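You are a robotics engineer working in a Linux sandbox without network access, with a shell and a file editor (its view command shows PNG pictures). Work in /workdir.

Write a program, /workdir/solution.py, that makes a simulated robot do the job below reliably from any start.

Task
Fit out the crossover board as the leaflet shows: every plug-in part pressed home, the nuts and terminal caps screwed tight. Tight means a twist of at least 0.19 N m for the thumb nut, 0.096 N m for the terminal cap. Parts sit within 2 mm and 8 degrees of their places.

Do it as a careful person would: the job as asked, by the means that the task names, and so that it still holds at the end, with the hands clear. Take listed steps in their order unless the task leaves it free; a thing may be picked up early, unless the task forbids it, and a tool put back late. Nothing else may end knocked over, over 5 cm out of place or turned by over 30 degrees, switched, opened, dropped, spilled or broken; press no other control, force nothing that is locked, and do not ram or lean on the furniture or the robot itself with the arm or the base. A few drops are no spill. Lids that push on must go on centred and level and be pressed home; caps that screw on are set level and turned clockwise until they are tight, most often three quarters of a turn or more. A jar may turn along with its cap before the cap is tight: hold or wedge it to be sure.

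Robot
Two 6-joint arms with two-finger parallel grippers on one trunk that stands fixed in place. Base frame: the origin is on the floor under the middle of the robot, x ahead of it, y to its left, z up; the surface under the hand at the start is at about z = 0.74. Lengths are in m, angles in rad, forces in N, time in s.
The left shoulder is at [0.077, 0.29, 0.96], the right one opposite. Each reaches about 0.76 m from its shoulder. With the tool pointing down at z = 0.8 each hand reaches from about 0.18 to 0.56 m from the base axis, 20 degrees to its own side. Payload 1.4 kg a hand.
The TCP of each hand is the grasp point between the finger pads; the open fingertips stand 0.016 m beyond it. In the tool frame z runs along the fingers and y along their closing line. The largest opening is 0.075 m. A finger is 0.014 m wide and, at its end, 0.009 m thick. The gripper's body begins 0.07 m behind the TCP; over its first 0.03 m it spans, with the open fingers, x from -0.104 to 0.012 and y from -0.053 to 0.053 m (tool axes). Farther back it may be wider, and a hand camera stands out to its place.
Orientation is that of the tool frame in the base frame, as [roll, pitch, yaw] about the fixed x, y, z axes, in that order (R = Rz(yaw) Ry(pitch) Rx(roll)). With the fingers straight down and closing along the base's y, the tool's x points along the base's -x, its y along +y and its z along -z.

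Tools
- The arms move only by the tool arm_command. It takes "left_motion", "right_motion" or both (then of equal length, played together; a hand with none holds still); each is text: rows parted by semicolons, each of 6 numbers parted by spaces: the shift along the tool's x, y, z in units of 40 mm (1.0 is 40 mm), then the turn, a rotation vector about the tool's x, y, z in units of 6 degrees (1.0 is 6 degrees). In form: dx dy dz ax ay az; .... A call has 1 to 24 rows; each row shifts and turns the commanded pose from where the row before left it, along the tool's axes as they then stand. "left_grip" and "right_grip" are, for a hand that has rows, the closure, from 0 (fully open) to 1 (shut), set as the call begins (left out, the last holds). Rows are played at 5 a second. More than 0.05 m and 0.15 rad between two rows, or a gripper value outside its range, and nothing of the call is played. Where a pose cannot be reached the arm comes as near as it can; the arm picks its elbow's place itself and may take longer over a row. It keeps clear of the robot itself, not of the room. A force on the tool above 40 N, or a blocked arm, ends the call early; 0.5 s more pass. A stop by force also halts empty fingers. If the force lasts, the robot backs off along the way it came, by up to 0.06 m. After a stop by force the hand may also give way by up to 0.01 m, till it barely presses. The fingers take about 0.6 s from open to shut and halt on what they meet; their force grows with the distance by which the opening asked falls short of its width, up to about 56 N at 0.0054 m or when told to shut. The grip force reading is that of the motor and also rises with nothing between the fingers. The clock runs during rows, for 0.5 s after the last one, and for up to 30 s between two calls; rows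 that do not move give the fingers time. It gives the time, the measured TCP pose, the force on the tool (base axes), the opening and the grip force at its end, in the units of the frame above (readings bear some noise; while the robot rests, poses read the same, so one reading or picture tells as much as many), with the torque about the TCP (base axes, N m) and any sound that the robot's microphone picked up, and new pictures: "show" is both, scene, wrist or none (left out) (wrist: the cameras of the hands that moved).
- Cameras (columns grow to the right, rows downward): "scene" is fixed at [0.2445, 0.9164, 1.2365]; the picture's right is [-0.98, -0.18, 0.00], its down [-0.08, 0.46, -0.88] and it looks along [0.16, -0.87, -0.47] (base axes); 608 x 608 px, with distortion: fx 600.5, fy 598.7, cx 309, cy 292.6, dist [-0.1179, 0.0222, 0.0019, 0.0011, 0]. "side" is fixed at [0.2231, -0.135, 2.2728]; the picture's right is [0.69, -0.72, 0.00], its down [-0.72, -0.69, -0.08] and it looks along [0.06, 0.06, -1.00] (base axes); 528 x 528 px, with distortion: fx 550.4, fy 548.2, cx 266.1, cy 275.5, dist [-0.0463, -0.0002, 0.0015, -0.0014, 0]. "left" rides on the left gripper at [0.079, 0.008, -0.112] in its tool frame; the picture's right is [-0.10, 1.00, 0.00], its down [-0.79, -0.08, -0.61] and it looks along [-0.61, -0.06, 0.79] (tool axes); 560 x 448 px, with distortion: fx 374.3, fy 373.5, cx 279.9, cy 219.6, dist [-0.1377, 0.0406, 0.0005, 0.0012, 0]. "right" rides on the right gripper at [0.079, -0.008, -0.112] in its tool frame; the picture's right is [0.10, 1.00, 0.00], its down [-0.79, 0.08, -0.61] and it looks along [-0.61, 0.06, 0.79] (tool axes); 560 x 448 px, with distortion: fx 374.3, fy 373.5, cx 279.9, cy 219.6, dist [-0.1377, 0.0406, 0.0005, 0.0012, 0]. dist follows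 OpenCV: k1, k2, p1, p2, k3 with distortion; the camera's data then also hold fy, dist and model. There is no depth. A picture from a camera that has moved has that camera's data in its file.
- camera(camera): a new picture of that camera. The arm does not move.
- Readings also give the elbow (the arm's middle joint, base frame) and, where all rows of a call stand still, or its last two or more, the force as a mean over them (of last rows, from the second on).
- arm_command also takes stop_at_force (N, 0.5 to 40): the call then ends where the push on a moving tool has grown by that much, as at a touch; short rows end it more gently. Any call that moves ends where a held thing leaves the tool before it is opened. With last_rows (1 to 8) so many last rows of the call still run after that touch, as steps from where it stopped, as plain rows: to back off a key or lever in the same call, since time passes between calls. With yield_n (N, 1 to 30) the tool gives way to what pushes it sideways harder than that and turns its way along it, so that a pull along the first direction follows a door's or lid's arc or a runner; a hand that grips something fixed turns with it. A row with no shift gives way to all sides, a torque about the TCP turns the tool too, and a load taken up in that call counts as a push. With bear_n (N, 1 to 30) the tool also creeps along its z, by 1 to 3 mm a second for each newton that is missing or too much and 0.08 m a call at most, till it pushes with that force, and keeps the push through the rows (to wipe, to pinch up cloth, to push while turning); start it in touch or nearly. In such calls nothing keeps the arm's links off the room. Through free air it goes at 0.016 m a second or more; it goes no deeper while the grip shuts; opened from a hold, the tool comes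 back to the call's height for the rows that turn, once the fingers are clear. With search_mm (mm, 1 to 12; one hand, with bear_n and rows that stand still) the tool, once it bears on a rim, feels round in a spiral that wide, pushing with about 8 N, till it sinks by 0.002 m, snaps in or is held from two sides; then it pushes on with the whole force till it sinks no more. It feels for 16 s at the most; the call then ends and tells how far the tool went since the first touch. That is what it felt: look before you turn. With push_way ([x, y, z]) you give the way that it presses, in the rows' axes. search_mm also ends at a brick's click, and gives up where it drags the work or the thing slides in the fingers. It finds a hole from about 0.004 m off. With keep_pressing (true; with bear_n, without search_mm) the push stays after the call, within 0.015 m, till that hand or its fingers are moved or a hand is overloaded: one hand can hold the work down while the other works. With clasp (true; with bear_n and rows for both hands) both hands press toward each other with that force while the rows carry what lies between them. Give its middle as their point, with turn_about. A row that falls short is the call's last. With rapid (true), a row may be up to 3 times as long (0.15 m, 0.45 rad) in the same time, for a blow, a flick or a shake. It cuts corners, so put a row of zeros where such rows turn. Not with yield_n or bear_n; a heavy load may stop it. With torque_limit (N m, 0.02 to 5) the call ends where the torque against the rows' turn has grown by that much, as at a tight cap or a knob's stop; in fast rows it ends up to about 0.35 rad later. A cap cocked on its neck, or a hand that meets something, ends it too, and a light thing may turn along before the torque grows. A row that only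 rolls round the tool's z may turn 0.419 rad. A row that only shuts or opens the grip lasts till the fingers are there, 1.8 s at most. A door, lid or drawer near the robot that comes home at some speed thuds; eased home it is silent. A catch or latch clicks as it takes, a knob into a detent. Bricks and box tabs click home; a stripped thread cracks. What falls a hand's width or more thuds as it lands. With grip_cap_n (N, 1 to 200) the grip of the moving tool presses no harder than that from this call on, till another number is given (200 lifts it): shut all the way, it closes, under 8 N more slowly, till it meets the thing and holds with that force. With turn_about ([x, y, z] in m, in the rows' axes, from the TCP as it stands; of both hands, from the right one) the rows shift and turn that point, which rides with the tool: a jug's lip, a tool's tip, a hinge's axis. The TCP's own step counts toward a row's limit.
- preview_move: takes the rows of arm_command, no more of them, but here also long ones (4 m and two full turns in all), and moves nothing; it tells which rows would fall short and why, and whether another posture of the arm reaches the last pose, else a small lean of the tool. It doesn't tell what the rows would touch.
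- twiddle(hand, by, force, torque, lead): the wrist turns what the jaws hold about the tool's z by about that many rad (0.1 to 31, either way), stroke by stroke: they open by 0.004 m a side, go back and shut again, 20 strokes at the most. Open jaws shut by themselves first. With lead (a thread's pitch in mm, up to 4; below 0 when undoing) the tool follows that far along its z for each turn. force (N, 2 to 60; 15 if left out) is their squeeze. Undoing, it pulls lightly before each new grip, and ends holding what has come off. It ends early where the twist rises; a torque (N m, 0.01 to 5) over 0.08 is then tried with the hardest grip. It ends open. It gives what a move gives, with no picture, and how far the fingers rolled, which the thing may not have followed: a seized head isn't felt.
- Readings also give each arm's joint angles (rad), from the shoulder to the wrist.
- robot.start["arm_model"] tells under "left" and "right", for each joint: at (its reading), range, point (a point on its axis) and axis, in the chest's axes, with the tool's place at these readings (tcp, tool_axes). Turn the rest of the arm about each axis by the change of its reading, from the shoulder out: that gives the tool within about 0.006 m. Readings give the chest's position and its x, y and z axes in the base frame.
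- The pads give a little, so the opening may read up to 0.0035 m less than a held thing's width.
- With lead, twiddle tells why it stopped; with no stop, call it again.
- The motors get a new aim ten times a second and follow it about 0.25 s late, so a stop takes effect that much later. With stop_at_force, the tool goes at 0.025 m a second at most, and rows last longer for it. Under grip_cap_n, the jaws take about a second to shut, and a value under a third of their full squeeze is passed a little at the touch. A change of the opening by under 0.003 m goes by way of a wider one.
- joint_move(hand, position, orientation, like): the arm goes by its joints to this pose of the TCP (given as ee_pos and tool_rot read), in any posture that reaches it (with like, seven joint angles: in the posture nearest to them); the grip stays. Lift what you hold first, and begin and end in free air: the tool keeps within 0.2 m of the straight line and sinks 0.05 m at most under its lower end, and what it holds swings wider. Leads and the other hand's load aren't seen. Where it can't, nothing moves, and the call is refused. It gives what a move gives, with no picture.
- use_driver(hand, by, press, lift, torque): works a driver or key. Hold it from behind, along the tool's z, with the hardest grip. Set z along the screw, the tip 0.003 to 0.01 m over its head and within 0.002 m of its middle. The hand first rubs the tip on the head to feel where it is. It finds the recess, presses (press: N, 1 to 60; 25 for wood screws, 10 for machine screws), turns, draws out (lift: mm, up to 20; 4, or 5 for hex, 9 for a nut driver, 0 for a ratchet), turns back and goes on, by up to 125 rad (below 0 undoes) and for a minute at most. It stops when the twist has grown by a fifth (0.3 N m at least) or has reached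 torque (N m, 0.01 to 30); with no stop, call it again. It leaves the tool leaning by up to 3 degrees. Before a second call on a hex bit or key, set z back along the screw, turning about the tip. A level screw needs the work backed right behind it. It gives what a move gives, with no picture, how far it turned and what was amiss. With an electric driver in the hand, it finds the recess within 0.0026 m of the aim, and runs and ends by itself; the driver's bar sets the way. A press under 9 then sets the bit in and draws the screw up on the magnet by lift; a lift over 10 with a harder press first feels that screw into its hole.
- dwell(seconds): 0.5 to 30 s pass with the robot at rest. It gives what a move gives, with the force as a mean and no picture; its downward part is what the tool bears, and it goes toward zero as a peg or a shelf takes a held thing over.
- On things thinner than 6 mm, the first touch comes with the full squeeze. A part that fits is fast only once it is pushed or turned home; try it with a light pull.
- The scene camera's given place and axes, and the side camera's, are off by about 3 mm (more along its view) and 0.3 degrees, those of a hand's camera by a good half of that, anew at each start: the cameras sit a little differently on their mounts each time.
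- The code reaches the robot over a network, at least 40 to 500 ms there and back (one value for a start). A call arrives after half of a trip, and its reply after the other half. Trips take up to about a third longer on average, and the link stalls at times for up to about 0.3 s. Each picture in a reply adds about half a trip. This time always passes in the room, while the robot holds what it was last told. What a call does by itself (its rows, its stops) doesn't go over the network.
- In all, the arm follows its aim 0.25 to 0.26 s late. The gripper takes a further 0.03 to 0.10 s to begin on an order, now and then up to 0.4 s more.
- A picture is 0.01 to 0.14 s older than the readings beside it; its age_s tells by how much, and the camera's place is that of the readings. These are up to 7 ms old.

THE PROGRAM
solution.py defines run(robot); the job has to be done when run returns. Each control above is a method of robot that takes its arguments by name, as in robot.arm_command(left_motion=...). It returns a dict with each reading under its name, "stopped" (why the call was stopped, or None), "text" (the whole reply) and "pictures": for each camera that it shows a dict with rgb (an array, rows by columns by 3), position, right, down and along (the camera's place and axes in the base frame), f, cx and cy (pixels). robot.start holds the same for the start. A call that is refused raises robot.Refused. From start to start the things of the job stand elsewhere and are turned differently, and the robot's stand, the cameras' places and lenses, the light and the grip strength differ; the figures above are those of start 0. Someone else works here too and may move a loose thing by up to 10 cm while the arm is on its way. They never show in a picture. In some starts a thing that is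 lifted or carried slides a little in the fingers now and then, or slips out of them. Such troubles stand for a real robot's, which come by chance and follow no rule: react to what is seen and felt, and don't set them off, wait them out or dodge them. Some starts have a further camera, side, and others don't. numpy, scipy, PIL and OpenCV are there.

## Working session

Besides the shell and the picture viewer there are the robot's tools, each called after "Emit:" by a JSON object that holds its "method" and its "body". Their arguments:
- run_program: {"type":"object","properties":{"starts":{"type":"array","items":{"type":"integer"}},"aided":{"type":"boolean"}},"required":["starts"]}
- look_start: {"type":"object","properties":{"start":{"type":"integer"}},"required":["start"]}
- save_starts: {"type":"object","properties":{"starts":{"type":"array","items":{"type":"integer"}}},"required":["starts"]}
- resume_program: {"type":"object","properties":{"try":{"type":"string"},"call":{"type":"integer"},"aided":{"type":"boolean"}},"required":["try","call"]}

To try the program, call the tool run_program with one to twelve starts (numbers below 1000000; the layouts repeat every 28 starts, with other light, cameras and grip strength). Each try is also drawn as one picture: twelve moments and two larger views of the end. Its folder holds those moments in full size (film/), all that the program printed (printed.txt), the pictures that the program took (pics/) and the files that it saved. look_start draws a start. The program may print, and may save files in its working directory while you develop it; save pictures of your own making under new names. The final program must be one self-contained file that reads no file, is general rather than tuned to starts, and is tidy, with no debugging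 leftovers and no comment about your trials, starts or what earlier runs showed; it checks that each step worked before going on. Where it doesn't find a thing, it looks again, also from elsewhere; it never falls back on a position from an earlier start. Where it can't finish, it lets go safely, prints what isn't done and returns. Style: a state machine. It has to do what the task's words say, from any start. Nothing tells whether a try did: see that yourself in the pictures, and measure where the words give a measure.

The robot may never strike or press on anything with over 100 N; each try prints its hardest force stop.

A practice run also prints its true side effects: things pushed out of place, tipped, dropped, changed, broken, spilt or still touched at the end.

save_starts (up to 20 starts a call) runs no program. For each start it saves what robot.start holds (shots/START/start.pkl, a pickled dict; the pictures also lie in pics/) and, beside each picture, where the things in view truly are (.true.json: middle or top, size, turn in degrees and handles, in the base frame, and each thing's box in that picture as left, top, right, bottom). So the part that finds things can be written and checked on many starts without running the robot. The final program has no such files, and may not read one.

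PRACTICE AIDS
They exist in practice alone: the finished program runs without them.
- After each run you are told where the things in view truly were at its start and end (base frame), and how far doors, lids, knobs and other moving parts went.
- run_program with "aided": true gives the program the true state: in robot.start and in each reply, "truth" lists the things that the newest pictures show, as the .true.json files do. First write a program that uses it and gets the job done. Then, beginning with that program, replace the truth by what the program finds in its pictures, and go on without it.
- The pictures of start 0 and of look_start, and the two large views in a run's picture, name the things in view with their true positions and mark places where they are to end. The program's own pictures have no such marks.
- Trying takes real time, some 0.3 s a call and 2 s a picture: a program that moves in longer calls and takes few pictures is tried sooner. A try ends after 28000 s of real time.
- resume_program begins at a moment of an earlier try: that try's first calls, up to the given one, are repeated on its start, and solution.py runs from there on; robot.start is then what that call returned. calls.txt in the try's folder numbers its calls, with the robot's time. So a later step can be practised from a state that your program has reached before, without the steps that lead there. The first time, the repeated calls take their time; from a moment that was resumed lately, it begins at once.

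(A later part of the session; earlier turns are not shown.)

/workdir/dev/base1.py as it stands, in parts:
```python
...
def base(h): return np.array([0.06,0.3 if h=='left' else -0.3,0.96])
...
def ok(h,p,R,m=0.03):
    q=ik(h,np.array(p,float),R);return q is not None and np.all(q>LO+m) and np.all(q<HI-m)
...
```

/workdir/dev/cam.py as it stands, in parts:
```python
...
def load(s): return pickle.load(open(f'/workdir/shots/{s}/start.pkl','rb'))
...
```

View /workdir/dev/t.png

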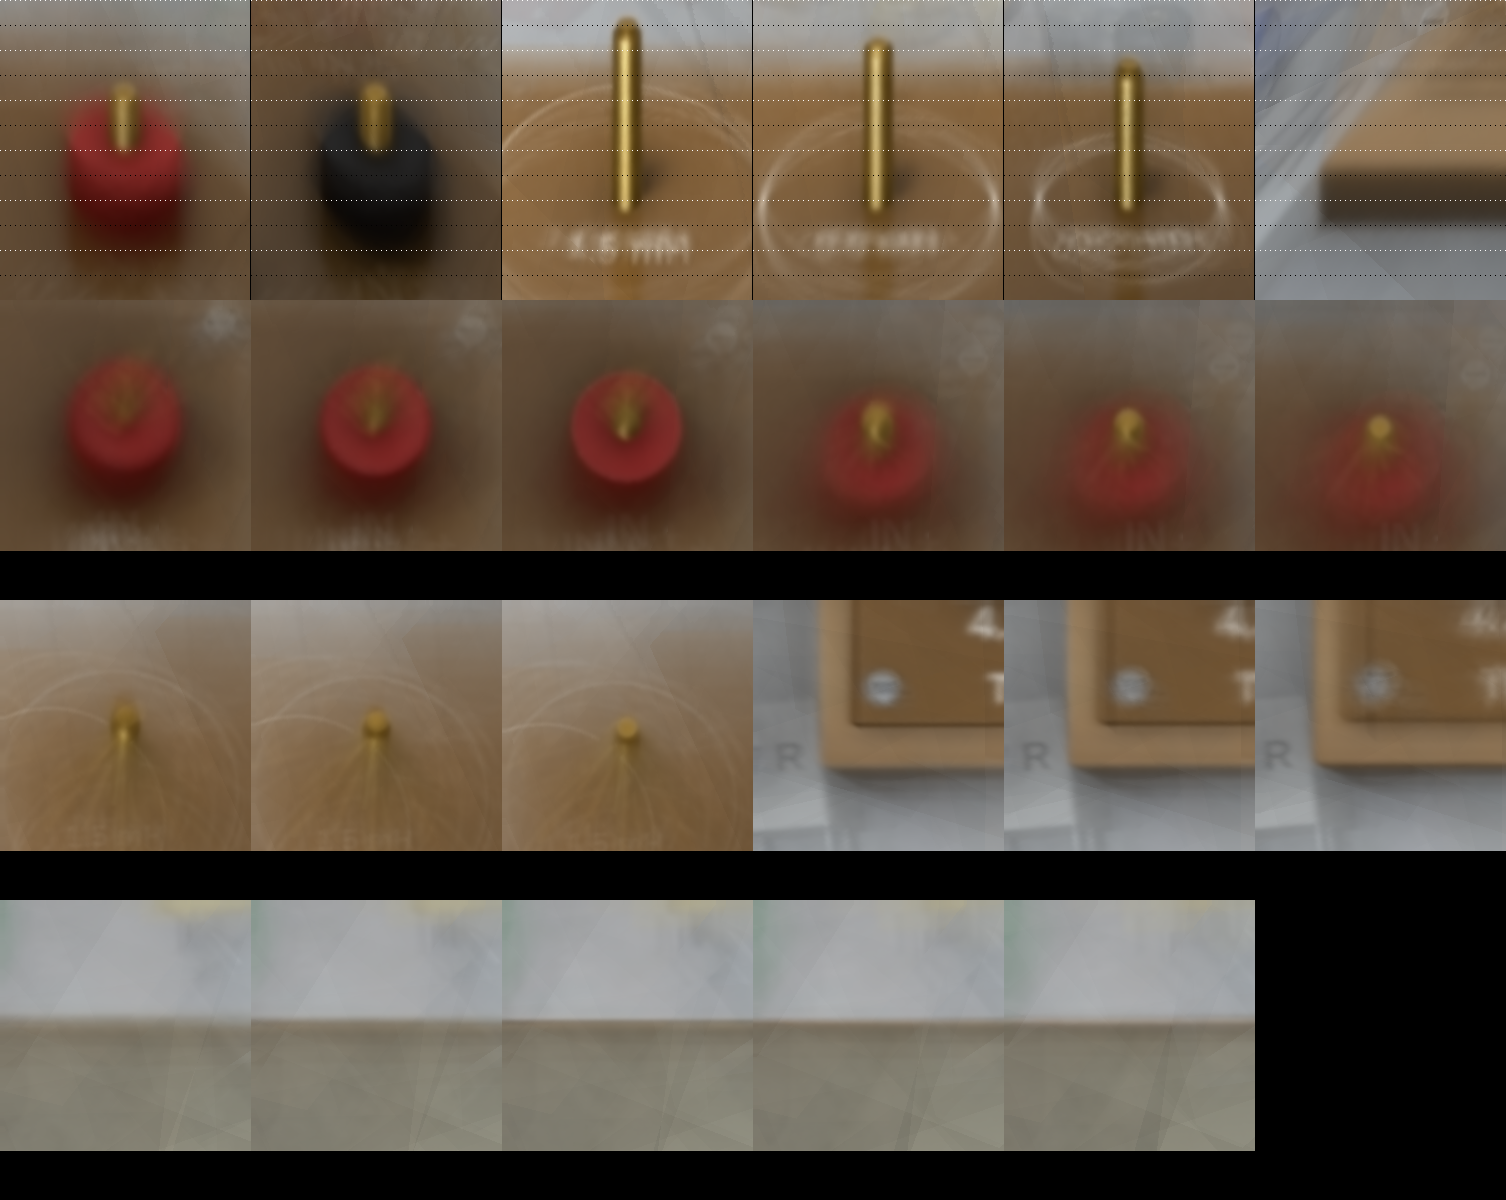

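```bash
mkdir -p /workdir/src; cd /workdir/src; cat > a_geom.py <<'E'
import numpy as np
import cv2
from scipy.spatial.transform import Rotation

DEG = np.pi / 180
EX, EY, EZ = np.eye(3)


# ---------------------------------------------------------------- geometry
# Lengths are in mm. Poses are 4 x 4 matrices and may be stacked.

def turn(axis, angle):
    """Rotation about the x (0), y (1) or z (2) axis."""
    angle = np.asarray(angle, float)
    i, j = (axis + 1) % 3, (axis + 2) % 3
    T = np.zeros(angle.shape + (4, 4))
    T[..., axis, axis] = T[..., 3, 3] = 1
    T[..., i, i] = T[..., j, j] = np.cos(angle)
    T[..., j, i] = np.sin(angle)
    T[..., i, j] = -T[..., j, i]
    return T


def shift(v):
    v = np.asarray(v, float)
    T = np.zeros(v.shape[:-1] + (4, 4)) + np.eye(4)
    T[..., :3, 3] = v
    return T


def twist(v):
    """Pose from a shift (first three) and a rotation vector (last three)."""
    v = np.asarray(v, float)
    T = shift(v[..., :3])
    T[..., :3, :3] = Rotation.from_rotvec(v[..., 3:].reshape(-1, 3)).as_matrix().reshape(v.shape[:-1] + (3, 3))
    return T


def untwist(T):
    turns = Rotation.from_matrix(T[..., :3, :3].reshape(-1, 3, 3)).as_rotvec()
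    return np.concatenate([T[..., :3, 3], turns.reshape(T.shape[:-2] + (3,))], -1)


def inv(T):
    out = np.zeros_like(T)
    out[..., :3, :3] = np.swapaxes(T[..., :3, :3], -1, -2)
    out[..., :3, 3] = -np.einsum('...ji,...j->...i', T[..., :3, :3], T[..., :3, 3])
    out[..., 3, 3] = 1
    return out


def apply(T, points):
    return points @ np.swapaxes(T[..., :3, :3], -1, -2) + (T[..., None, :3, 3] if T.ndim > 2 else T[:3, 3])


def frame(x, z, origin):
    """Pose with the given z axis, and its x axis as near to x as can be."""
    z = unit(z)
    y = unit(np.cross(z, x))
    T = shift(origin)
    T[:3, :3] = np.stack([np.cross(y, z), y, z], -1)
    return T


def unit(v):
    v = np.asarray(v, float)
    return v / (norm(v)[..., None] + 1e-12)


def norm(v):
    return np.sqrt(np.sum(np.square(v), -1))


def wrap(angle, period=2 * np.pi):
    return (angle + period / 2) % period - period / 2


def downward(point, yaw=0.0, tilt=0.0):
    """Tool pose that points down, tilted by tilt towards the heading yaw."""
    return shift(point) @ turn(2, yaw) @ turn(1, np.pi - np.asarray(tilt))


# -------------------------------------------------------------- kinematics
# Joint angles: base, shoulder, elbow, wrist pitch, wrist yaw, roll; alike for both arms.

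SHOULDER, UPPER_ARM, FOREARM, FOREARM_BEND, WRIST = 20.0, 264.0, 252.2, 0.2402, 74.0
HAND = np.array([44.0, 0.0, 166.3])
JOINT_LOW = np.array([-2.5, -1.53, 0.36, -1.53, -1.53, -2.05])
JOINT_HIGH = np.array([2.5, 2.05, 3.05, 1.53, 1.53, 2.05])


def arm_points(q):
    """Shoulder, elbow, wrist pitch joint and wrist centre, from the arm's base."""
    pitch = np.stack([q[..., 1], q[..., 1] + q[..., 2] - FOREARM_BEND, q[..., 1:4].sum(-1)], -1)
    links = np.array([UPPER_ARM, FOREARM, WRIST])
    zero = np.zeros(q.shape[:-1] + (1,))
    out = SHOULDER + np.concatenate([zero, np.cumsum(links * np.sin(pitch), -1)], -1)
    up = np.concatenate([zero, np.cumsum(links * np.cos(pitch), -1)], -1)
    return np.stack([out * np.cos(q[..., :1]), out * np.sin(q[..., :1]), up], -1)


def forward(q):
    T = turn(2, q[..., 0]) @ turn(1, q[..., 1:4].sum(-1)) @ turn(0, q[..., 4]) @ turn(2, q[..., 5])
    T[..., :3, 3] = arm_points(q)[..., 3, :] + T[..., :3, :3] @ HAND
    return T


def inverse(T):
    """Joint angles for a tool pose; beyond reach the elbow's angle falls below its range."""
    centre = T[..., :3, 3] - T[..., :3, :3] @ HAND
    heading = np.arctan2(centre[..., 1], centre[..., 0])
    M = turn(2, -heading) @ T
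    pitch = np.arctan2(M[..., 0, 2], M[..., 2, 2]) % (2 * np.pi)
    out = np.hypot(centre[..., 0], centre[..., 1]) - SHOULDER - WRIST * np.sin(pitch)
    up = centre[..., 2] - WRIST * np.cos(pitch)
    cosine = (out ** 2 + up ** 2 - UPPER_ARM ** 2 - FOREARM ** 2) / (2 * UPPER_ARM * FOREARM)
    bend = np.arccos(np.clip(cosine, -1, 1))
    shoulder = np.arctan2(out, up) - np.arctan2(FOREARM * np.sin(bend), UPPER_ARM + FOREARM * np.cos(bend))
    elbow = bend + FOREARM_BEND
    return np.stack([heading, shoulder, elbow - np.maximum(cosine - 1, 0), pitch - shoulder - elbow,
                     -np.arcsin(np.clip(M[..., 1, 2], -1, 1)), np.arctan2(M[..., 1, 0], M[..., 1, 1])], -1)


def joint_room(q):
    """Distance of the nearest joint from the end of its range."""
    return np.minimum(q - JOINT_LOW, JOINT_HIGH - q).min(-1)


def weight_torques(q):
    """Rough torques (N m) of the arm's own weight."""
    pitch = q[..., 1:4].sum(-1)
    wrist = (0.82 + 0.47 * np.cos(q[..., 4])) * np.sin(pitch)
    elbow = wrist + 4.6 * np.sin(q[..., 1] + q[..., 2] - FOREARM_BEND)
    shoulder = elbow + 7.8 * np.sin(q[..., 1])
    return np.stack([0 * wrist, shoulder, elbow, wrist, 0.47 * np.sin(q[..., 4]) * np.cos(pitch), 0 * wrist], -1)
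E
cd ../dev; cat > kcal2.py <<'E'
import sys;sys.path.insert(0,'../src')
from a_geom import *
import pickle
from scipy.optimize import least_squares
np.set_printoptions(precision=2,suppress=True,linewidth=200)
V,M=pickle.load(open('ba3.pkl','rb'))
def T4(R,p): T=np.eye(4);T[:3,:3]=R;T[:3,3]=p;return T
def rd(r,h): return T4(Rotation.from_euler('xyz',r[h+'_tool_rot']).as_matrix(),np.array(r[h+'_ee_pos'])*1e3)
BASE={'left':shift([60,300,960]),'right':shift([60,-300,960])}
def orthon(T):
    u,s,v=np.linalg.svd(T[:3,:3]);T=T.copy();T[:3,:3]=u@v;return T
for i,v in enumerate(V):
    T=rd(v['r'],v['h']);v['q']=inverse(inv(BASE[v['h']])@T);p=v['p']
    v['mount']=inv(T)@orthon(T4(np.array([p['right'],p['down'],p['along']]).T,p['position']*1e3))
    v['T']=orthon(T4(v['R'].T,v['C']*1e3));v['s']=np.sign(v['q']-V[i-1]['q'])*(V[i-1]['h']==v['h']) if i else np.zeros(6)
    v['F']=np.r_[v['r'][v['h']+'_wrist_force'],v['r'][v['h']+'_wrist_torque']]
if __name__=='__main__':
  for run in ('005_start0','005_start1','005_start9','005_start3'):
    W={h:[v for v in V if v['run']==run and v.get('ok') and v['n']>=25 and v['h']==h] for h in BASE}
    D={h:{k:np.array([v[k] for v in W[h]]) for k in('q','s','T','mount')} for h in BASE}
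    print(run,[ (D[h]['mount'][:,:3,3].mean(0),D[h]['mount'][:,:3,3].std(0)) for h in BASE])
    for mode in ('o','og','ogp','ogps','ogpl','ogpb'):
        def f(x):
            o=[];B=shift(W['left'][0]['B']*1e3+x[:3])@turn(2,x[3]*DEG);pr=[]
            for k,h in enumerate(BASE):
                y=x[4+k*60:64+k*60];d=D[h];q=d['q']+y[:6]*DEG
                if 'g' in mode:q=q+y[12:18]*DEG*weight_torques(d['q'])
                if 'p' in mode:q=q+y[18:24]*DEG*d['s']
                if 's' in mode:q=q+y[24:30]*DEG*np.sin(d['q'])+y[30:36]*DEG*np.cos(d['q'])
                T=forward(q)
                if 'l' in mode:
                    P=arm_points(q);T[:,:3,3]+=unit(P[:,1]-P[:,0])*y[36]+unit(P[:,2]-P[:,1])*y[37]+unit(P[:,3]-P[:,2])*y[38]+turn(2,q[:,0])[:,:3,1]*y[39]+turn(2,q[:,0])[:,:3,0]*y[40]
                if 'b' in mode: T=twist(y[42:48]*[1,1,1,DEG/3,DEG/3,DEG/3])@T
                T=BASE[h]@T
                e=untwist(inv(T)@B@d['T']@inv(shift(y[6:9])@d['mount']@twist(np.r_[0,0,0,y[9:12]*DEG])))
                e[:,:3]=np.einsum('nij,nj->ni',T[:,:3,:3],e[:,:3]);e[:,3:]*=200
                o.append(e);pr.append(y*0.5/np.r_[[3]*6,[2]*3,[0.2]*3,[1]*12,[1]*12,[2]*24])
            return np.r_[np.concatenate(o).ravel(),np.ravel(pr)]
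        s=least_squares(f,np.zeros(124),loss='soft_l1',max_nfev=12);x=s.x;e=s.fun[:-120].reshape(-1,6);r=np.sqrt((e**2).mean(0))
        print(' ',mode,r[:3],r[3:]/200/DEG,W['left'][0]['B']*1e3+x[:3],x[3].round(2),'g',x[17:21],x[77:81],'p',x[22:28] if mode=='ogp' else '')
E
time python3 kcal2.py
```

```text
005_start0 [(array([  79.34,    7.73, -112.83]), array([0.24, 0.49, 0.16])), (array([  79.9 ,   -7.74, -111.29]), array([0.36, 0.76, 0.27]))]
  o [0.8  0.93 0.97] [0.19 0.17 0.18] [386.58 -33.98 758.49] -0.93 g [ 0. -0. -0.  0.] [0. 0. 0. 0.] p 
  og [0.7  0.86 0.82] [0.13 0.13 0.17] [388.82 -32.63 756.45] -0.78 g [0.04 0.45 0.7  0.93] [ 0.02  0.61  0.73 -0.4 ] p 
  ogp [0.71 1.2  0.98] [0.19 0.14 0.14] [394.83 -31.54 754.95] -0.65 g [-0.02  0.1   0.98  0.  ] [-0.05 -0.01  0.64 -0.82] p [-0.14  0.01 -0.04 -0.06 -0.09 -0.06]
  ogps [0.59 1.3  0.77] [0.2  0.14 0.15] [391.64 -31.62 755.51] -0.79 g [0.06 0.43 1.08 0.14] [ 0.06  0.26  1.21 -0.03] p 
  ogpl [0.91 1.85 0.99] [0.19 0.14 0.13] [397.1  -31.4  754.65] -0.51 g [ 0.    0.02  0.91 -0.  ] [ 0.03 -0.17  0.69 -0.53] p 
  ogpb [0.65 0.95 0.67] [0.17 0.13 0.09] [395.39 -31.59 755.05] -0.7 g [-0.02  0.11  0.87  0.07] [-0.08  0.1   0.48 -0.8 ] p 
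005_start1 [(array([  79.25,    8.06, -112.88]), array([0.31, 0.39, 0.15])), (array([  79.84,   -7.09, -111.36]), array([0.48, 0.69, 0.24]))]
  o [0.76 1.11 1.02] [0.16 0.15 0.13] [449.61  20.07 755.18] -0.23 g [ 0. -0.  0.  0.] [0. 0. 0. 0.] p 
  og [1.25 1.64 1.18] [0.29 0.23 0.35] [452.31  21.02 754.94] 0.53 g [0.02 0.12 0.18 0.08] [ 0.02 -0.06  0.41 -0.08] p 
  ogp [1.48 1.48 1.05] [0.33 0.3  0.33] [452.42  21.1  754.94] 0.61 g [0.03 0.1  0.08 0.06] [ 0.02 -0.03  0.25 -0.03] p [-0.13 -0.07  0.07 -0.03 -0.08 -0.02]
  ogps [0.91 1.16 0.95] [0.19 0.16 0.49] [452.17  20.99 754.95] 0.18 g [0.04 0.17 0.36 0.06] [ 0.05 -0.11  0.45 -0.04] p 
  ogpl [1.47 1.46 1.05] [0.32 0.29 0.34] [452.43  21.11 754.95] 0.61 g [0.03 0.1  0.08 0.06] [ 0.02 -0.02  0.24 -0.03] p 
  ogpb [1.47 1.48 1.07] [0.33 0.3  0.33] [452.44  21.1  754.94] 0.61 g [0.03 0.1  0.08 0.06] [ 0.02 -0.03  0.25 -0.04] p 
005_start9 [(array([  78.7 ,    7.32, -112.62]), array([0.37, 0.2 , 0.15])), (array([  79.04,   -8.51, -111.43]), array([0.63, 0.27, 0.25]))]
  o [0.92 1.09 1.15] [0.21 0.2  0.18] [363.57  62.22 751.67] -0.58 g [ 0.  0. -0. -0.] [0. 0. 0. 0.] p 
  og [2.69 1.77 2.32] [0.37 0.28 0.46] [353.7   70.45 755.8 ] -0.74 g [ 0.    0.5  -0.02  0.41] [ 0.04  0.01 -0.01  0.14] p 
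  ogp [2.12 1.68 2.27] [0.32 0.25 0.3 ] [353.95  70.36 755.82] -0.55 g [ 0.02  0.52 -0.04  0.46] [ 0.04  0.01 -0.05  0.05] p [-0.05  0.09  0.05 -0.11 -0.06 -0.02]
  ogps [1.12 1.03 1.38] [0.28 0.23 0.34] [353.6   70.64 755.44] -0.28 g [-0.01  0.65  0.07  0.22] [ 0.08  0.   -0.15  0.04] p 
  ogpl [1.94 1.74 1.96] [0.28 0.23 0.27] [353.93  70.36 755.75] -0.54 g [0.04 0.41 0.09 0.46] [ 0.05  0.   -0.02  0.04] p 
  ogpb [1.5  1.41 1.47] [0.23 0.2  0.27] [354.13  70.22 755.76] -0.33 g [0.09 0.46 0.08 0.53] [ 0.04  0.02 -0.01  0.04] p 
005_start3 [(array([  78.7 ,    8.13, -112.6 ]), array([0.3 , 0.29, 0.12])), (array([  78.54,   -7.34, -111.3 ]), array([0.48, 0.47, 0.24]))]
  o [0.72 1.02 0.91] [0.15 0.19 0.17] [391.21 -23.09 757.29] 0.96 g [-0.  0.  0. -0.] [0. 0. 0. 0.] p 
  og [0.8  1.49 1.2 ] [0.21 0.21 0.14] [398.15 -29.53 754.86] 0.1 g [-0.07 -0.22  1.11 -0.29] [-0.01  0.1   0.55  0.02] p 
  ogp [1.16 1.33 1.75] [0.25 0.24 0.12] [399.92 -30.34 754.58] -0.01 g [ 0.06 -0.39  1.57 -0.21] [-0.   -0.04  0.57 -0.1 ] p [-0.07 -0.1  -0.05 -0.12  0.03 -0.02]
  ogps [0.53 0.55 0.71] [0.1  0.1  0.14] [392.15 -25.44 756.78] 0.54 g [ 0.19  0.3   1.18 -0.01] [0.03 0.15 0.64 0.07] p 
  ogpl [1.2  1.47 1.46] [0.24 0.21 0.14] [400.51 -30.61 754.56] -0.04 g [ 0.07 -0.2   1.13 -0.17] [ 0.01 -0.03  0.55 -0.09] p 
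  ogpb [1.34 1.25 1.4 ] [0.21 0.19 0.09] [400.15 -30.43 754.59] 0.04 g [ 0.04 -0.27  1.33 -0.11] [-0.01 -0.02  0.51 -0.09] p 
real	0m59.870s
user	1m26.153s
sys	0m0.520s
```

```bash
cd /workdir/dev; cat > kcal3.py <<'E'
from kcal2 import *
def gn(f,x,it=4):
    for i in range(it):
        r=f(x);J=np.array([(f(x+d*1e-3)-r)/1e-3 for d in np.eye(len(x))]).T;w=1/np.sqrt(1+(r/1.5)**2)
        x=x-np.linalg.solve(J.T@(J*w[:,None]),J.T@(r*w))
    return x,f(x)
def mount(h):
    s=1 if h=='left' else -1
    return orthon(T4(np.array([[-0.0975*s,0.9952,0],[-0.7868,-0.0771*s,-0.6124],[-0.6094,-0.0597*s,0.7906]]).T,[79,8*s,-112]))
def joints(r,h):
    q=np.array(r[h+'_joint angles'])[[0,1,3,4,5,6]];s=1 if h=='right' else -1
    return np.array([s*q[0],q[1],q[2],q[3],s*(q[4]-np.pi/2),s*q[5]])
for run in ('005_start0','005_start1','005_start9','005_start3'):
    W={h:[v for v in V if v['run']==run and v.get('ok') and v['n']>=25 and v['h']==h] for h in BASE}
    D={h:{k:np.array([v[k] for v in W[h]]) for k in('q','s','T','mount')} for h in BASE}
    for h in BASE:
        Tr=np.array([rd(v['r'],h) for v in W[h]]);Tj=BASE[h]@forward(np.array([joints(v['r'],h) for v in W[h]]))
        e=(Tr-Tj)[:,:3,3];c=(Tr@D[h]['mount']-Tr@mount(h))[:,:3,3]
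        A=np.concatenate([Tr[:,:3,:3],np.tile(np.eye(3),(len(Tr),1,1))],2).reshape(-1,6);s=np.linalg.lstsq(A,c.ravel(),rcond=None)[0]
        print(run,h,'read-fk',e.mean(0),e.std(0),'cam tool/base off',s,(A@s-c.ravel()).std())
    for mode in ('o','og','ogp','ogps','ogpl','ogpb'):
        def f(x):
            o=[];B=shift(W['left'][0]['B']*1e3+x[:3])@turn(2,x[3]*DEG);pr=[]
            for k,h in enumerate(BASE):
                y=x[4+k*48:52+k*48];d=D[h];q=d['q']+y[:6]*DEG
                if 'g' in mode:q=q+y[12:18]*DEG*weight_torques(d['q'])
                if 'p' in mode:q=q+y[18:24]*DEG*d['s']
                if 's' in mode:q=q+y[24:30]*DEG*np.sin(d['q'])+y[30:36]*DEG*np.cos(d['q'])
                T=forward(q)
                if 'l' in mode:
                    P=arm_points(q);T[:,:3,3]+=unit(P[:,1]-P[:,0])*y[36]+unit(P[:,2]-P[:,1])*y[37]+unit(P[:,3]-P[:,2])*y[38]+turn(2,q[:,0])[:,:3,1]*y[39]+turn(2,q[:,0])[:,:3,0]*y[40]
                if 'b' in mode: T=twist(y[42:48]*[1,1,1,DEG/3,DEG/3,DEG/3])@T
                T=BASE[h]@T
                e=untwist(inv(T)@B@d['T']@inv(shift(y[6:9])@mount(h)@twist(np.r_[0,0,0,y[9:12]*DEG])))
                e[:,:3]=np.einsum('nij,nj->ni',T[:,:3,:3],e[:,:3]);e[:,3:]*=200
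                o.append(e);pr.append(y*0.5/np.r_[[3]*6,[2]*3,[0.2]*3,[1]*12,[1]*12,[2]*12])
            return np.r_[np.concatenate(o).ravel(),np.ravel(pr)]
        x,e=gn(f,np.zeros(100));e=e[:-96].reshape(-1,6);r=np.sqrt((e**2).mean(0))
        print(' ',mode,r[:3],r[3:]/200/DEG,W['left'][0]['B']*1e3+x[:3],x[3].round(2),*(('g',x[17:21],x[65:69],'p',x[22:28],'cam',x[10:13],x[58:61]) if mode=='ogp' else ('s',x[28:40]) if mode=='ogps' else ''))
E
time python3 kcal3.py
```

```text
005_start0 left read-fk [ 0.01 -0.03 -0.04] [0.25 0.23 0.25] cam tool/base off [-0.08 -0.22 -0.3  -0.69  0.13  0.45] 0.16906807611608168
005_start0 right read-fk [0.12 0.03 0.06] [0.22 0.23 0.29] cam tool/base off [-0.1   0.23 -0.26 -1.14  0.01 -1.16] 0.16424709377305546
  o [0.78 0.95 0.96] [0.19 0.18 0.17] [387.58 -33.56 758.74] -0.87
  og [0.65 0.68 0.75] [0.13 0.1  0.16] [386.18 -32.85 760.74] -0.8
  ogp [0.37 0.45 0.74] [0.11 0.09 0.12] [387.58 -33.27 761.45] -0.92 g [0.07 0.24 0.74 0.83] [0.12 0.25 0.98 0.29] p [-0.12  0.02 -0.01 -0.03 -0.05 -0.07] cam [ 1.24 -1.17 -2.21] [-2.78  1.16  2.54]
  ogps [0.33 0.41 0.68] [0.11 0.09 0.11] [387.18 -33.21 761.78] -0.91 s [-0.2  -1.17 -0.62  0.78 -0.31  0.03  0.51 -0.22 -0.04  0.81 -0.89  0.03]
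  ogpl [0.34 0.42 0.73] [0.11 0.09 0.12] [386.74 -33.66 760.51] -1.02
  ogpb [0.3  0.37 0.21] [0.06 0.06 0.06] [387.44 -33.07 761.59] -0.9
005_start1 left read-fk [0.02 0.03 0.01] [0.23 0.33 0.28] cam tool/base off [ 0.05 -0.29 -0.36 -0.38  0.52  0.44] 0.18194639528397974
005_start1 right read-fk [ 0.05 -0.03 -0.02] [0.23 0.24 0.34] cam tool/base off [-0.02  0.29 -0.42 -0.92  0.63 -1.3 ] 0.15072764943642014
  o [0.73 1.03 1.08] [0.16 0.14 0.13] [448.69  19.35 756.31] -0.25
  og [0.62 0.82 0.98] [0.15 0.1  0.13] [446.84  19.4  760.8 ] -0.25
  ogp [0.59 0.59 0.79] [0.12 0.09 0.12] [447.81  19.08 761.41] -0.31 g [0.13 0.14 0.82 0.34] [ 0.09 -0.04  0.67  0.36] p [-0.08 -0.07  0.06  0.01 -0.05 -0.04] cam [ 2.26  1.07 -1.4 ] [ 0.93 -0.24 -1.83]
  ogps [0.5  0.54 0.74] [0.12 0.09 0.11] [446.82  19.72 761.46] -0.26 s [ 0.13 -0.65 -1.03  0.27 -0.21  0.1   0.32  1.25  0.41  0.88 -0.28  0.1 ]
  ogpl [0.52 0.51 0.78] [0.11 0.1  0.12] [445.17  17.26 760.75] -0.47
  ogpb [0.39 0.41 0.17] [0.06 0.06 0.07] [447.12  18.57 758.74] -0.33
005_start9 left read-fk [ 0.11 -0.01  0.03] [0.25 0.27 0.26] cam tool/base off [-0.11 -0.33 -0.31 -0.04 -0.49  0.37] 0.16159683673100025
005_start9 right read-fk [-0.04 -0.01 -0.07] [0.26 0.18 0.28] cam tool/base off [-0.07  0.18 -0.62  0.4  -0.79 -1.26] 0.15717501772967676
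  o [0.94 1.12 1.16] [0.21 0.21 0.18] [363.54  62.59 752.05] -0.63
  og [0.85 0.87 0.92] [0.16 0.16 0.17] [362.03  62.98 754.1 ] -0.53
  ogp [0.62 0.65 0.87] [0.14 0.14 0.16] [363.07  63.11 753.3 ] -0.57 g [ 0.13  0.16  0.87 -0.72] [ 0.04  0.49  0.47 -0.73] p [-0.1  -0.1  -0.04 -0.05 -0.04 -0.03] cam [ 0.72 -0.92  0.46] [0.4  0.18 0.98]
  ogps [0.62 0.61 0.82] [0.13 0.13 0.15] [363.34  62.94 754.03] -0.6 s [-0.01 -0.84 -0.73  1.07  0.27  0.09 -0.14  0.34  0.21  0.78 -0.52 -0.11]
  ogpl [0.59 0.57 0.88] [0.12 0.13 0.15] [362.2   62.72 752.48] -0.67
  ogpb [0.33 0.33 0.18] [0.07 0.08 0.08] [361.52  61.82 755.65] -0.85
005_start3 left read-fk [ 0.04 -0.   -0.01] [0.19 0.26 0.26] cam tool/base off [ 0.06 -0.22  0.12  0.34  0.33  0.81] 0.1544428155249575
005_start3 right read-fk [0.01 0.04 0.04] [0.23 0.31 0.29] cam tool/base off [-0.04  0.17 -0.42  0.44  0.9  -1.05] 0.16375172359104784
  o [0.69 1.01 0.9 ] [0.16 0.2  0.18] [390.68 -23.85 757.96] 0.94
  og [0.59 0.93 0.83] [0.13 0.13 0.17] [389.36 -23.79 758.45] 0.91
  ogp [0.48 0.52 0.76] [0.11 0.11 0.15] [390.34 -23.66 759.19] 0.84 g [0.08 0.25 0.77 0.51] [0.06 0.18 0.57 0.62] p [-0.14 -0.06 -0.05 -0.03 -0.09 -0.06] cam [-0.64 -0.68  0.54] [-0.71 -0.62  0.86]
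  ogps [0.44 0.49 0.63] [0.1  0.09 0.14] [389.86 -22.99 760.54] 0.92 s [ 0.74 -0.56 -1.    0.44 -0.02  0.04 -0.32  3.21  0.15  0.78  0.25  0.08]
  ogpl [0.47 0.47 0.76] [0.11 0.11 0.15] [389.6  -24.3  758.38] 0.82
  ogpb [0.3  0.35 0.21] [0.08 0.08 0.06] [389.78 -24.11 758.86] 0.89
real	0m33.568s
user	0m41.397s
sys	0m0.692s
```

```bash
cd /workdir/src; cat > b_model.py <<'E'
from a_geom import *
from dataclasses import dataclass


# ------------------------------------------------------------------ the kit
# Board frame: origin in the middle of the printed face, x towards the coils, y towards the rails.

TABLE = -16.0
TABLE_FRONT = -150.0
SOCKET_TOP = 9.0
PIN_LENGTH = 8.0


@dataclass(frozen=True)
class Kind:
    """A sort of part. Its frame lies in the middle of the body: z up when fitted, y along the pins' row."""
    name: str
    size: tuple
    colour: str
    pitch: float = 0.0
    round: bool = False
    torque: float = 0.0

    @property
    def half(self):
        return np.array(self.size) / 2


LARGE_COIL = Kind('large coil', (56, 56, 26), 'black', round=True)
MEDIUM_COIL = Kind('medium coil', (44, 44, 22), 'white', round=True)
SMALL_COIL = Kind('small coil', (34, 34, 18), 'green', round=True)
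NUT = Kind('thumb nut', (26, 26, 13), 'brass', round=True, torque=0.19)
RED_CAP = Kind('red terminal cap', (20, 20, 18), 'red', round=True, torque=0.096)
BLACK_CAP = Kind('black terminal cap', (20, 20, 18), 'black', round=True, torque=0.096)
FILM = Kind('film capacitor', (16, 31, 25), 'red', 22.5)
BOX = Kind('box capacitor', (13, 26, 20), 'yellow', 15)
CAN = Kind('can capacitor', (22, 22, 32), 'blue', 10, round=True)
LINK = Kind('link plug', (12, 16, 22), 'purple', 8)
CEMENT = Kind('cement resistor', (12, 26, 26), 'white', 18)
POWER = Kind('power resistor', (12, 20, 30), 'green', 12.5)
FUSE = Kind('tweeter fuse', (10, 29, 20), 'orange', 20)
LOAD = Kind('load plug', (18, 36, 22), 'grey', 26)


@dataclass(frozen=True)
class Place:
    """Where a part belongs: on a seat at (x, y, z), with the top of its stud or socket at mouth."""
    kind: Kind
    x: float
    y: float
    z: float = SOCKET_TOP
    mouth: float = SOCKET_TOP

    @property
    def pose(self):
        return shift([self.x, self.y, self.z + self.kind.half[2]])


LEAFLET_STEPS = [
    [Place(LARGE_COIL, 55, 105, 0, 36), Place(MEDIUM_COIL, 55, 20, 0, 32), Place(SMALL_COIL, 55, -55, 0, 28)],
    [Place(NUT, 55, 105, 26, 36), Place(NUT, 55, 20, 22, 32), Place(NUT, 55, -55, 18, 28),
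     Place(RED_CAP, 62, -124, 12, 22), Place(BLACK_CAP, 4, -124, 12, 22)],
    [Place(FILM, -10, 115), Place(FILM, -10, 15)],
    [Place(BOX, -10, 65), Place(CAN, -10, -35), Place(LINK, -10, -78)],
    [Place(CEMENT, -62, 115), Place(POWER, -62, 65), Place(CEMENT, -62, 15)],
    [Place(FUSE, -62, -40), Place(LOAD, -62, -105)],
]
PLACES = [place for step in LEAFLET_STEPS for place in step]
SOCKETS = [place for place in PLACES if place.kind.pitch]
RAIL_X, RAIL_Y, RAIL_WIDTH = (40.0, -50.0), (185.0, 435.0), 32.0


class Solid:
    """A box, or a cylinder about its z axis."""

    def __init__(self, pose, half, round=False):
        self.pose, self.half, self.round = pose, np.array(half, float), round

    def distance(self, points):
        p = np.abs((points - self.pose[:3, 3]) @ self.pose[:3, :3])
        if self.round:
            d = np.stack([np.hypot(p[..., 0], p[..., 1]) - self.half[0], p[..., 2] - self.half[2]], -1)
        else:
            d = p - self.half
        return norm(np.maximum(d, 0)) + np.minimum(d.max(-1), 0)

    def hides(self, eye, points, margin=0.0):
        """Whether the lines of sight from the eye to the points pass through the solid."""
        start = (eye - self.pose[:3, 3]) @ self.pose[:3, :3]
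        way = (points - eye) @ self.pose[:3, :3] + 1e-9
        half = self.half + margin
        a, b = (-half - start) / way, (half - start) / way
        near, far = np.minimum(a, b).max(-1), np.maximum(a, b).min(-1)
        if self.round:
            square = np.sum(way[..., :2] ** 2, -1)
            middle = -(way[..., :2] @ start[:2]) / square
            spread = middle ** 2 - (start[:2] @ start[:2] - half[0] ** 2) / square
            root = np.sqrt(np.maximum(spread, 0))
            near, far = np.maximum(near, middle - root), np.minimum(far, middle + root)
        return (near < far) & (near < 1) & (far > 0)


def block(x, y, z, round=False):
    low, high = np.transpose([x, y, z]).astype(float)
    return Solid(shift((low + high) / 2), (high - low) / 2, round)


def post(x, y, radius, top):
    return block((x - radius, x + radius), (y - radius, y + radius), (0, top), True)


BOARD = [block((-103, 103), (-158, 158), (TABLE, -4)), block((-95, 95), (-150, 150), (TABLE, 0))]
RAILS = [block((x - RAIL_WIDTH / 2, x + RAIL_WIDTH / 2), RAIL_Y, (TABLE, 0)) for x in RAIL_X]
FITTINGS = ([block((s.x - 5, s.x + 5), (s.y - s.kind.pitch / 2 - 4, s.y + s.kind.pitch / 2 + 4), (0, SOCKET_TOP))
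             for s in SOCKETS]
            + [post(p.x, p.y, 2.5, p.mouth) for p in PLACES if p.kind.torque]
            + [post(p.x, p.y, 11, p.z) for p in PLACES if p.kind in (RED_CAP, BLACK_CAP)])
E
cat > c_view.py <<'E'
from b_model import *


# ----------------------------------------------------------------- pictures

class View:
    """A picture, with its camera's pose in the board frame and a mask of what the gripper leaves free."""

    def __init__(self, picture, pose):
        self.rgb = np.ascontiguousarray(picture['rgb'])
        self.pose = pose
        self.focal = np.array([picture['f'], picture.get('fy', picture['f'])])
        self.centre = np.array([picture['cx'], picture['cy']])
        self.dist = np.array(picture.get('dist', np.zeros(5)), float)
        self.free = np.ones(self.rgb.shape[:2], np.uint8)

    @property
    def eye(self):
        return self.pose[:3, 3]

    def pixels(self, local):
        """Pixels of points in the camera's frame; points behind or far beside it land outside the picture."""
        depth = np.maximum(local[..., 2], 1e-3)
        x, y = local[..., 0] / depth, local[..., 1] / depth
        r2 = x * x + y * y
        k1, k2, p1, p2 = self.dist[:4]
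        gain = 1 + np.minimum(r2, 1.5) * (k1 + k2 * np.minimum(r2, 1.5))
        uv = np.stack([x * gain + 2 * p1 * x * y + p2 * (r2 + 2 * x * x),
                       y * gain + 2 * p2 * x * y + p1 * (r2 + 2 * y * y)], -1)
        return np.where(r2[..., None] < 4, uv * self.focal + self.centre, -999.0)

    def project(self, points):
        return self.pixels((points - self.eye) @ self.pose[:3, :3])

    def rays(self, uv):
        uv = np.asarray(uv, float)
        K = np.array([[self.focal[0], 0, self.centre[0]], [0, self.focal[1], self.centre[1]], [0, 0, 1]])
        flat = cv2.undistortPoints(uv.reshape(-1, 1, 2), K, self.dist).reshape(uv.shape)
        return unit(np.concatenate([flat, np.ones(uv.shape[:-1] + (1,))], -1)) @ self.pose[:3, :3].T

    def on_level(self, uv, z):
        rays = self.rays(uv)
        return self.eye + rays * ((z - self.eye[2]) / np.minimum(rays[..., 2:], -1e-3))

    def sees(self, uv):
        return sample(self.free, uv, cv2.INTER_NEAREST) > 0

    def scale(self, point):
        """Pixels per mm at a point."""
        return self.focal[0] / norm(point - self.eye)


def sample(image, uv, how=cv2.INTER_LINEAR):
    flat = uv.reshape(-1, 2).astype(np.float32)
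    rows = np.zeros((len(flat) // 512 + 1) * 512 * 2, np.float32).reshape(-1, 2)
    rows[:len(flat)] = flat
    out = cv2.remap(image, rows.reshape(-1, 512, 2), None, how)
    return out.reshape((-1,) + image.shape[2:])[:len(flat)].reshape(uv.shape[:-1] + image.shape[2:])


def camera_pose(picture):
    return frame(picture['right'], picture['along'], 1000 * np.asarray(picture['position']))


def stroke(a, b, count=6):
    return np.linspace(a, b, count)


def arcs(centre, radius, pieces, count=6):
    angles = 2 * np.pi * (np.arange(pieces)[:, None] + np.linspace(0.08, 0.92, count)) / pieces
    return list(np.asarray(centre) + radius * np.stack([np.cos(angles), np.sin(angles), 0 * angles], -1))


def normals(uv):
    """Unit normals to strokes of pixels."""
    along = unit(np.gradient(uv, axis=-2))
    return np.stack([along[..., 1], -along[..., 0]], -1)


def profiles(image, uv, across, weights, offsets):
    """The picture across each stroke, averaged along the stroke."""
    values = sample(image, uv[:, :, None] + across[:, :, None] * offsets[:, None])
    weights = (weights / (weights.sum(1, keepdims=True) + 1e-9)).astype(np.float32)
    return np.einsum('nk,nk...->n...', weights, values)


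def peaks(response, offsets, preference):
    """Offset and height of the best peak of each row."""
    inner = response[:, 1:-1]
    is_peak = (inner >= response[:, :-2]) & (inner > response[:, 2:])
    best = np.argmax(np.where(is_peak, inner * preference[1:-1], -1), 1)
    rows = np.arange(len(response))
    left, top, right = (response[rows, best + k] for k in range(3))
    fraction = np.clip(0.5 * (left - right) / np.minimum(left - 2 * top + right, -1e-9), -0.5, 0.5)
    return offsets[best + 1] + fraction * (offsets[1] - offsets[0]), top * is_peak[rows, best]


# --------------------------------------------------------- finding the board

def board_marks():
    """Strokes along the board's white print, and along the brass rings of its sockets."""
    lines, rings = [], []
    for place in PLACES:
        x, y, (half_x, half_y, _) = place.x, place.y, place.kind.half + 1.8
        if place.kind.pitch:
            for side in (-1, 1):
                lines.append(stroke([x - half_x + 1.5, y + side * half_y, 0], [x + half_x - 1.5, y + side * half_y, 0]))
                for end in (-1, 1):
                    lines.append(stroke([x + side * half_x, y + end, 0], [x + side * half_x, y + end * (half_y - 1.5), 0]))
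                rings += arcs([x, y + side * place.kind.pitch / 2, SOCKET_TOP], 2.6, 4)
        elif place.z == 0:
            lines += arcs([x, y, 0], half_x - 0.6, 12)
    return np.array(lines), np.array(rings)


PRINT_LINES, BRASS_RINGS = board_marks()


def match_marks(view, solids, radius):
    """Offsets of the board's marks from where the view's pose puts them."""
    light = np.log(view.rgb.astype(np.float32) + 25)
    offsets = np.arange(-radius - 2.5, radius + 2.6, 0.5)
    found = []
    for marks, channel, least in ((PRINT_LINES, 2, 0.07), (BRASS_RINGS, 0, 0.1)):
        uv = view.project(marks)
        across = normals(uv)
        seen = view.sees(uv + radius * across) & view.sees(uv - radius * across)
        if marks is BRASS_RINGS:
            seen &= (radius < 3) & (norm(uv[:, 0] - uv[:, -1]) > 5)[:, None]
        keep = seen.sum(1) >= 4
        marks, uv, across, seen = marks[keep], uv[keep], across[keep], seen[keep]
        for solid in solids:
            seen &= ~solid.hides(view.eye, marks + [0, 0, 0.6], 0.5)
        keep = seen.sum(1) >= 4
        marks, uv, across, seen = marks[keep], uv[keep], across[keep], seen[keep]
        if not len(marks):
            continue
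        p = profiles(light[..., channel], uv, across, seen, offsets)
        ridge = p[:, 4:-4] - 0.5 * (p[:, :-8] + p[:, 8:])
        ridge *= (p[:, 4:-4] > p[:, :-8]) & (p[:, 4:-4] > p[:, 8:])
        offset, height = peaks(ridge, offsets[4:-4], 1 / (1 + (offsets[4:-4] / radius) ** 2))
        middle = np.round((seen * np.arange(6)).sum(1) / seen.sum(1)).astype(int)
        rows = np.arange(len(marks))
        target = (uv[rows, middle] * across[rows, middle]).sum(-1) + offset
        found.append((marks[rows, middle], across[rows, middle], target, height > least))
    if not found:
        return None
    return [np.concatenate(column) for column in zip(*found)]


def track_board(view, solids, spread):
    """Refine the view's pose on the board's marks, from within spread mm.

    Returns the pose and its information matrix (for a twist in the camera's frame), or None."""
    first = view.pose
    pivot = shift([0, 0, 150])
    prior = np.diag(1 / np.array([spread] * 3 + [spread / 200] * 3) ** 2)
    steps = np.vstack([np.zeros(6), np.diag([0.1] * 3 + [0.001] * 3)])
    state, result = np.zeros(6), None
    radii = [r for r in (12, 8, 5) if r <= 2.5 * spread + 2] + [3, 2]
    for radius in radii:
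        matches = match_marks(view, solids, radius)
        if matches is None or matches[3].sum() < 10:
            result = None
            break
        points, across, target = (column[matches[3]] for column in matches[:3])
        for width in np.geomspace(radius / 2, max(radius / 8, 0.4), 4):
            poses = first @ pivot @ twist(state + steps) @ inv(pivot)
            error = (view.pixels(apply(inv(poses), points)) * across).sum(-1) - target
            J = (error[1:] - error[0]).T / steps[1:].diagonal()
            weight = 1 / (1 + (error[0] / width) ** 2) ** 2 / 0.4 ** 2
            information = J.T @ (J * weight[:, None])
            state = state - np.linalg.solve(information + prior, J.T @ (weight * error[0]) + prior @ state)
        view.pose = first @ pivot @ twist(state) @ inv(pivot)
        good = np.sum(np.abs(error[0]) < 0.7)
        result = (view.pose, information, good, len(matches[3])) if good >= max(10, 0.45 * len(matches[3])) else None
    view.pose = first
    return result


def board_sketch(step):
    """A top view of the board and its rails: how brown they are, and their dark and white details."""
    x, y = np.meshgrid(np.arange(-125, 125, step), np.arange(-180, 280, step), indexing='ij')
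    grid = np.stack([x, y, np.full(x.shape, -5.0)], -1)
    brown = np.any([solid.distance(grid) < 0 for solid in BOARD + RAILS], 0).astype(np.float32)
    detail = -np.any([solid.distance(grid + [0, 0, 9]) < 0.5 for solid in FITTINGS], 0).astype(np.float32)
    cells = np.round((PRINT_LINES.reshape(-1, 3)[:, :2] - grid[0, 0, :2]) / step).astype(int)
    detail[cells[:, 0], cells[:, 1]] += 0.4
    return np.dstack([brown, detail]), grid[0, 0, :2]


def search_board(view, area, tilts=(0.0,), yaws=np.arange(-12, 13, 3) * DEG):
    """Guesses, best first, at the camera's true pose, with the board's middle within area of where it is expected."""
    step = 3.0
    sketch, corner = board_sketch(step)
    x, y = np.meshgrid(np.arange(corner[0] - area, 125 + area, step), np.arange(corner[1] - area, 280 + area, step),
                       indexing='ij')
    grid = np.stack([x, y, 0 * x], -1)
    sketch = cv2.GaussianBlur(sketch, (0, 0), 1.0)
    light = np.log(view.rgb.astype(np.float32) + 15)
    pivot = tuple(-corner[::-1] / step)
    guesses = []
    for tilt in tilts:
        pose = view.pose @ turn(0, tilt)
        uv = view.pixels(apply(inv(pose), grid))
        seen = view.sees(uv).astype(np.float32)
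        top = sample(light, uv)
        brown = np.clip(top[..., 0] - top[..., 2] - 0.1, 0, 0.4) / 0.4
        brown = cv2.GaussianBlur((brown - 0.4) * seen, (0, 0), 1.0)
        grey = top.mean(-1)
        surround = cv2.GaussianBlur(grey * seen, (0, 0), 4) / (cv2.GaussianBlur(seen, (0, 0), 4) + 1e-3)
        detail = cv2.GaussianBlur(np.clip(grey - surround, -0.5, 0.5) * seen, (0, 0), 0.7)
        for yaw in yaws:
            turned = cv2.warpAffine(sketch, cv2.getRotationMatrix2D(pivot, yaw / DEG, 1), sketch.shape[1::-1])
            score = cv2.matchTemplate(np.dstack([brown, detail]), (turned - np.float32([0.5, 0])) * np.float32([1, 25]),
                                      cv2.TM_CCORR)
            i, j = np.unravel_index(np.argmax(score), score.shape)
            board = shift([i * step - area, j * step - area, 0]) @ turn(2, yaw)
            guesses.append((score[i, j], inv(board) @ pose))
    return [pose for _, pose in sorted(guesses, key=lambda guess: -guess[0])]
E
cd ../dev; cat > t_track.py <<'E'
from kcal2 import *
from c_view import *
import time
rng=np.random.default_rng(0);E=[];t=time.time();fail=0
for v in V[::2]:
    if not v.get('ok'):continue
    w=View(v['p'],v['T']@shift([0,0,150])@twist(rng.normal(size=6)*np.array([1,1,1,.004,.004,.004]))@shift([0,0,-150]));w.free=1-M[v['h']]
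    r=track_board(w,FITTINGS,1.5)
    if r is None: fail+=1;continue
    e=untwist(inv(v['T']@shift([0,0,150]))@r[0]@shift([0,0,150]));E.append(np.r_[e[:3],e[3:]/DEG,r[2],r[3],np.sqrt(np.diag(np.linalg.inv(r[1]+1e-9*np.eye(6))))[:3]])
E=np.array(E);print(fail,len(E),(time.time()-t)/len(E));print(E.mean(0),E.std(0),np.abs(E).max(0),sep='\n')
t=time.time();ok=[]
for v in V[::4]:
    if not v.get('ok'):continue
    w=View(v['p'],shift(-v['B']*1e3+rng.uniform(-70,70,3)*[1,1,0])@camera_pose(v['p']));w.free=1-M[v['h']]
    G=search_board(w,120,np.array([-5,-2.5,0,2.5,5])*DEG);res=None
    for k,g in enumerate(G[:4]):
        w.pose=g;res=track_board(w,FITTINGS,8)
        if res is not None:break
    e0=norm(untwist(inv(v['T']@shift([0,0,200]))@G[0]@shift([0,0,200]))[:3])
    ok.append((round(e0),k,None if res is None else round(norm((res[0]-v['T'])[:3,3]),1)))
print(ok,(time.time()-t)/len(ok))
E
python3 t_track.py
```

```text
2 117 0.057442306453346186
[ 0.14 -0.03 -0.07 -0.03 -0.05  0.01 74.38 75.24  0.28  0.29  0.27]
[ 0.15  0.19  0.18  0.07  0.05  0.04 14.48 14.48  0.15  0.18  0.12]
[  0.64   0.74   0.69   0.22   0.19   0.11 116.   118.     0.73   0.92   0.76]
[(5, 0, np.float64(0.3)), (3, 0, np.float64(0.3)), (7, 0, np.float64(0.6)), (5, 0, np.float64(0.5)), (7, 0, np.float64(0.4)), (4, 0, np.float64(0.5)), (7, 0, np.float64(0.5)), (13, 0, np.float64(0.4)), (3, 0, np.float64(0.7)), (8, 0, np.float64(0.2)), (8, 0, np.float64(0.6)), (18, 0, np.float64(0.4)), (11, 0, np.float64(0.9)), (5, 0, np.float64(0.6)), (19, 0, np.float64(0.5)), (5, 0, np.float64(1.0)), (8, 0, np.float64(0.2)), (3, 0, np.float64(0.4)), (3, 0, np.float64(0.5)), (5, 0, np.float64(1.1)), (6, 0, np.float64(0.1)), (3, 0, np.float64(1.5)), (10, 0, np.float64(0.4)), (5, 0, np.float64(0.3)), (9, 0, np.float64(0.3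)), (5, 0, np.float64(0.0)), (5, 0, np.float64(0.3)), (3, 0, np.float64(0.4)), (7, 0, np.float64(0.6)), (2, 0, np.float64(0.4)), (6, 0, np.float64(0.6)), (5, 0, np.float64(0.4)), (8, 0, np.float64(0.9)), (2, 0, np.float64(0.5)), (8, 0, np.float64(0.4)), (13, 0, np.float64(0.6)), (9, 0, np.float64(0.3)), (6, 0, np.float64(0.1)), (9, 0, np.float64(0.1)), (6, 0, np.float64(0.9)), (7, 0, np.float64(0.9)), (5, 0, np.float64(0.4)), (7, 0, np.float64(0.2)), (9, 0, np.float64(0.7)), (6, 0, np.float64(0.6)), (6, 0, np.float64(0.5)), (25, 0, np.float64(39.8)), (8, 0, np.float64(0.3)), (8, 0, np.float64(0.7)), (16, 0, np.float64(0.8)), (5, 0, np.float64(0.3)), (4, 0, np.float64(1.8)), (4, 0, np.float64(0.2)), (3, 0, np.float64(0.5)), (4, 0, np.float64(0.8)), (6, 0, np.float64(0.6)), (7, 0, np.float64(0.3)), (6, 0, np.float64(2.1)), (6, 0, np.float64(0.6)), (13, 0, np.float64(0.2))] 0.5153051098187764
```

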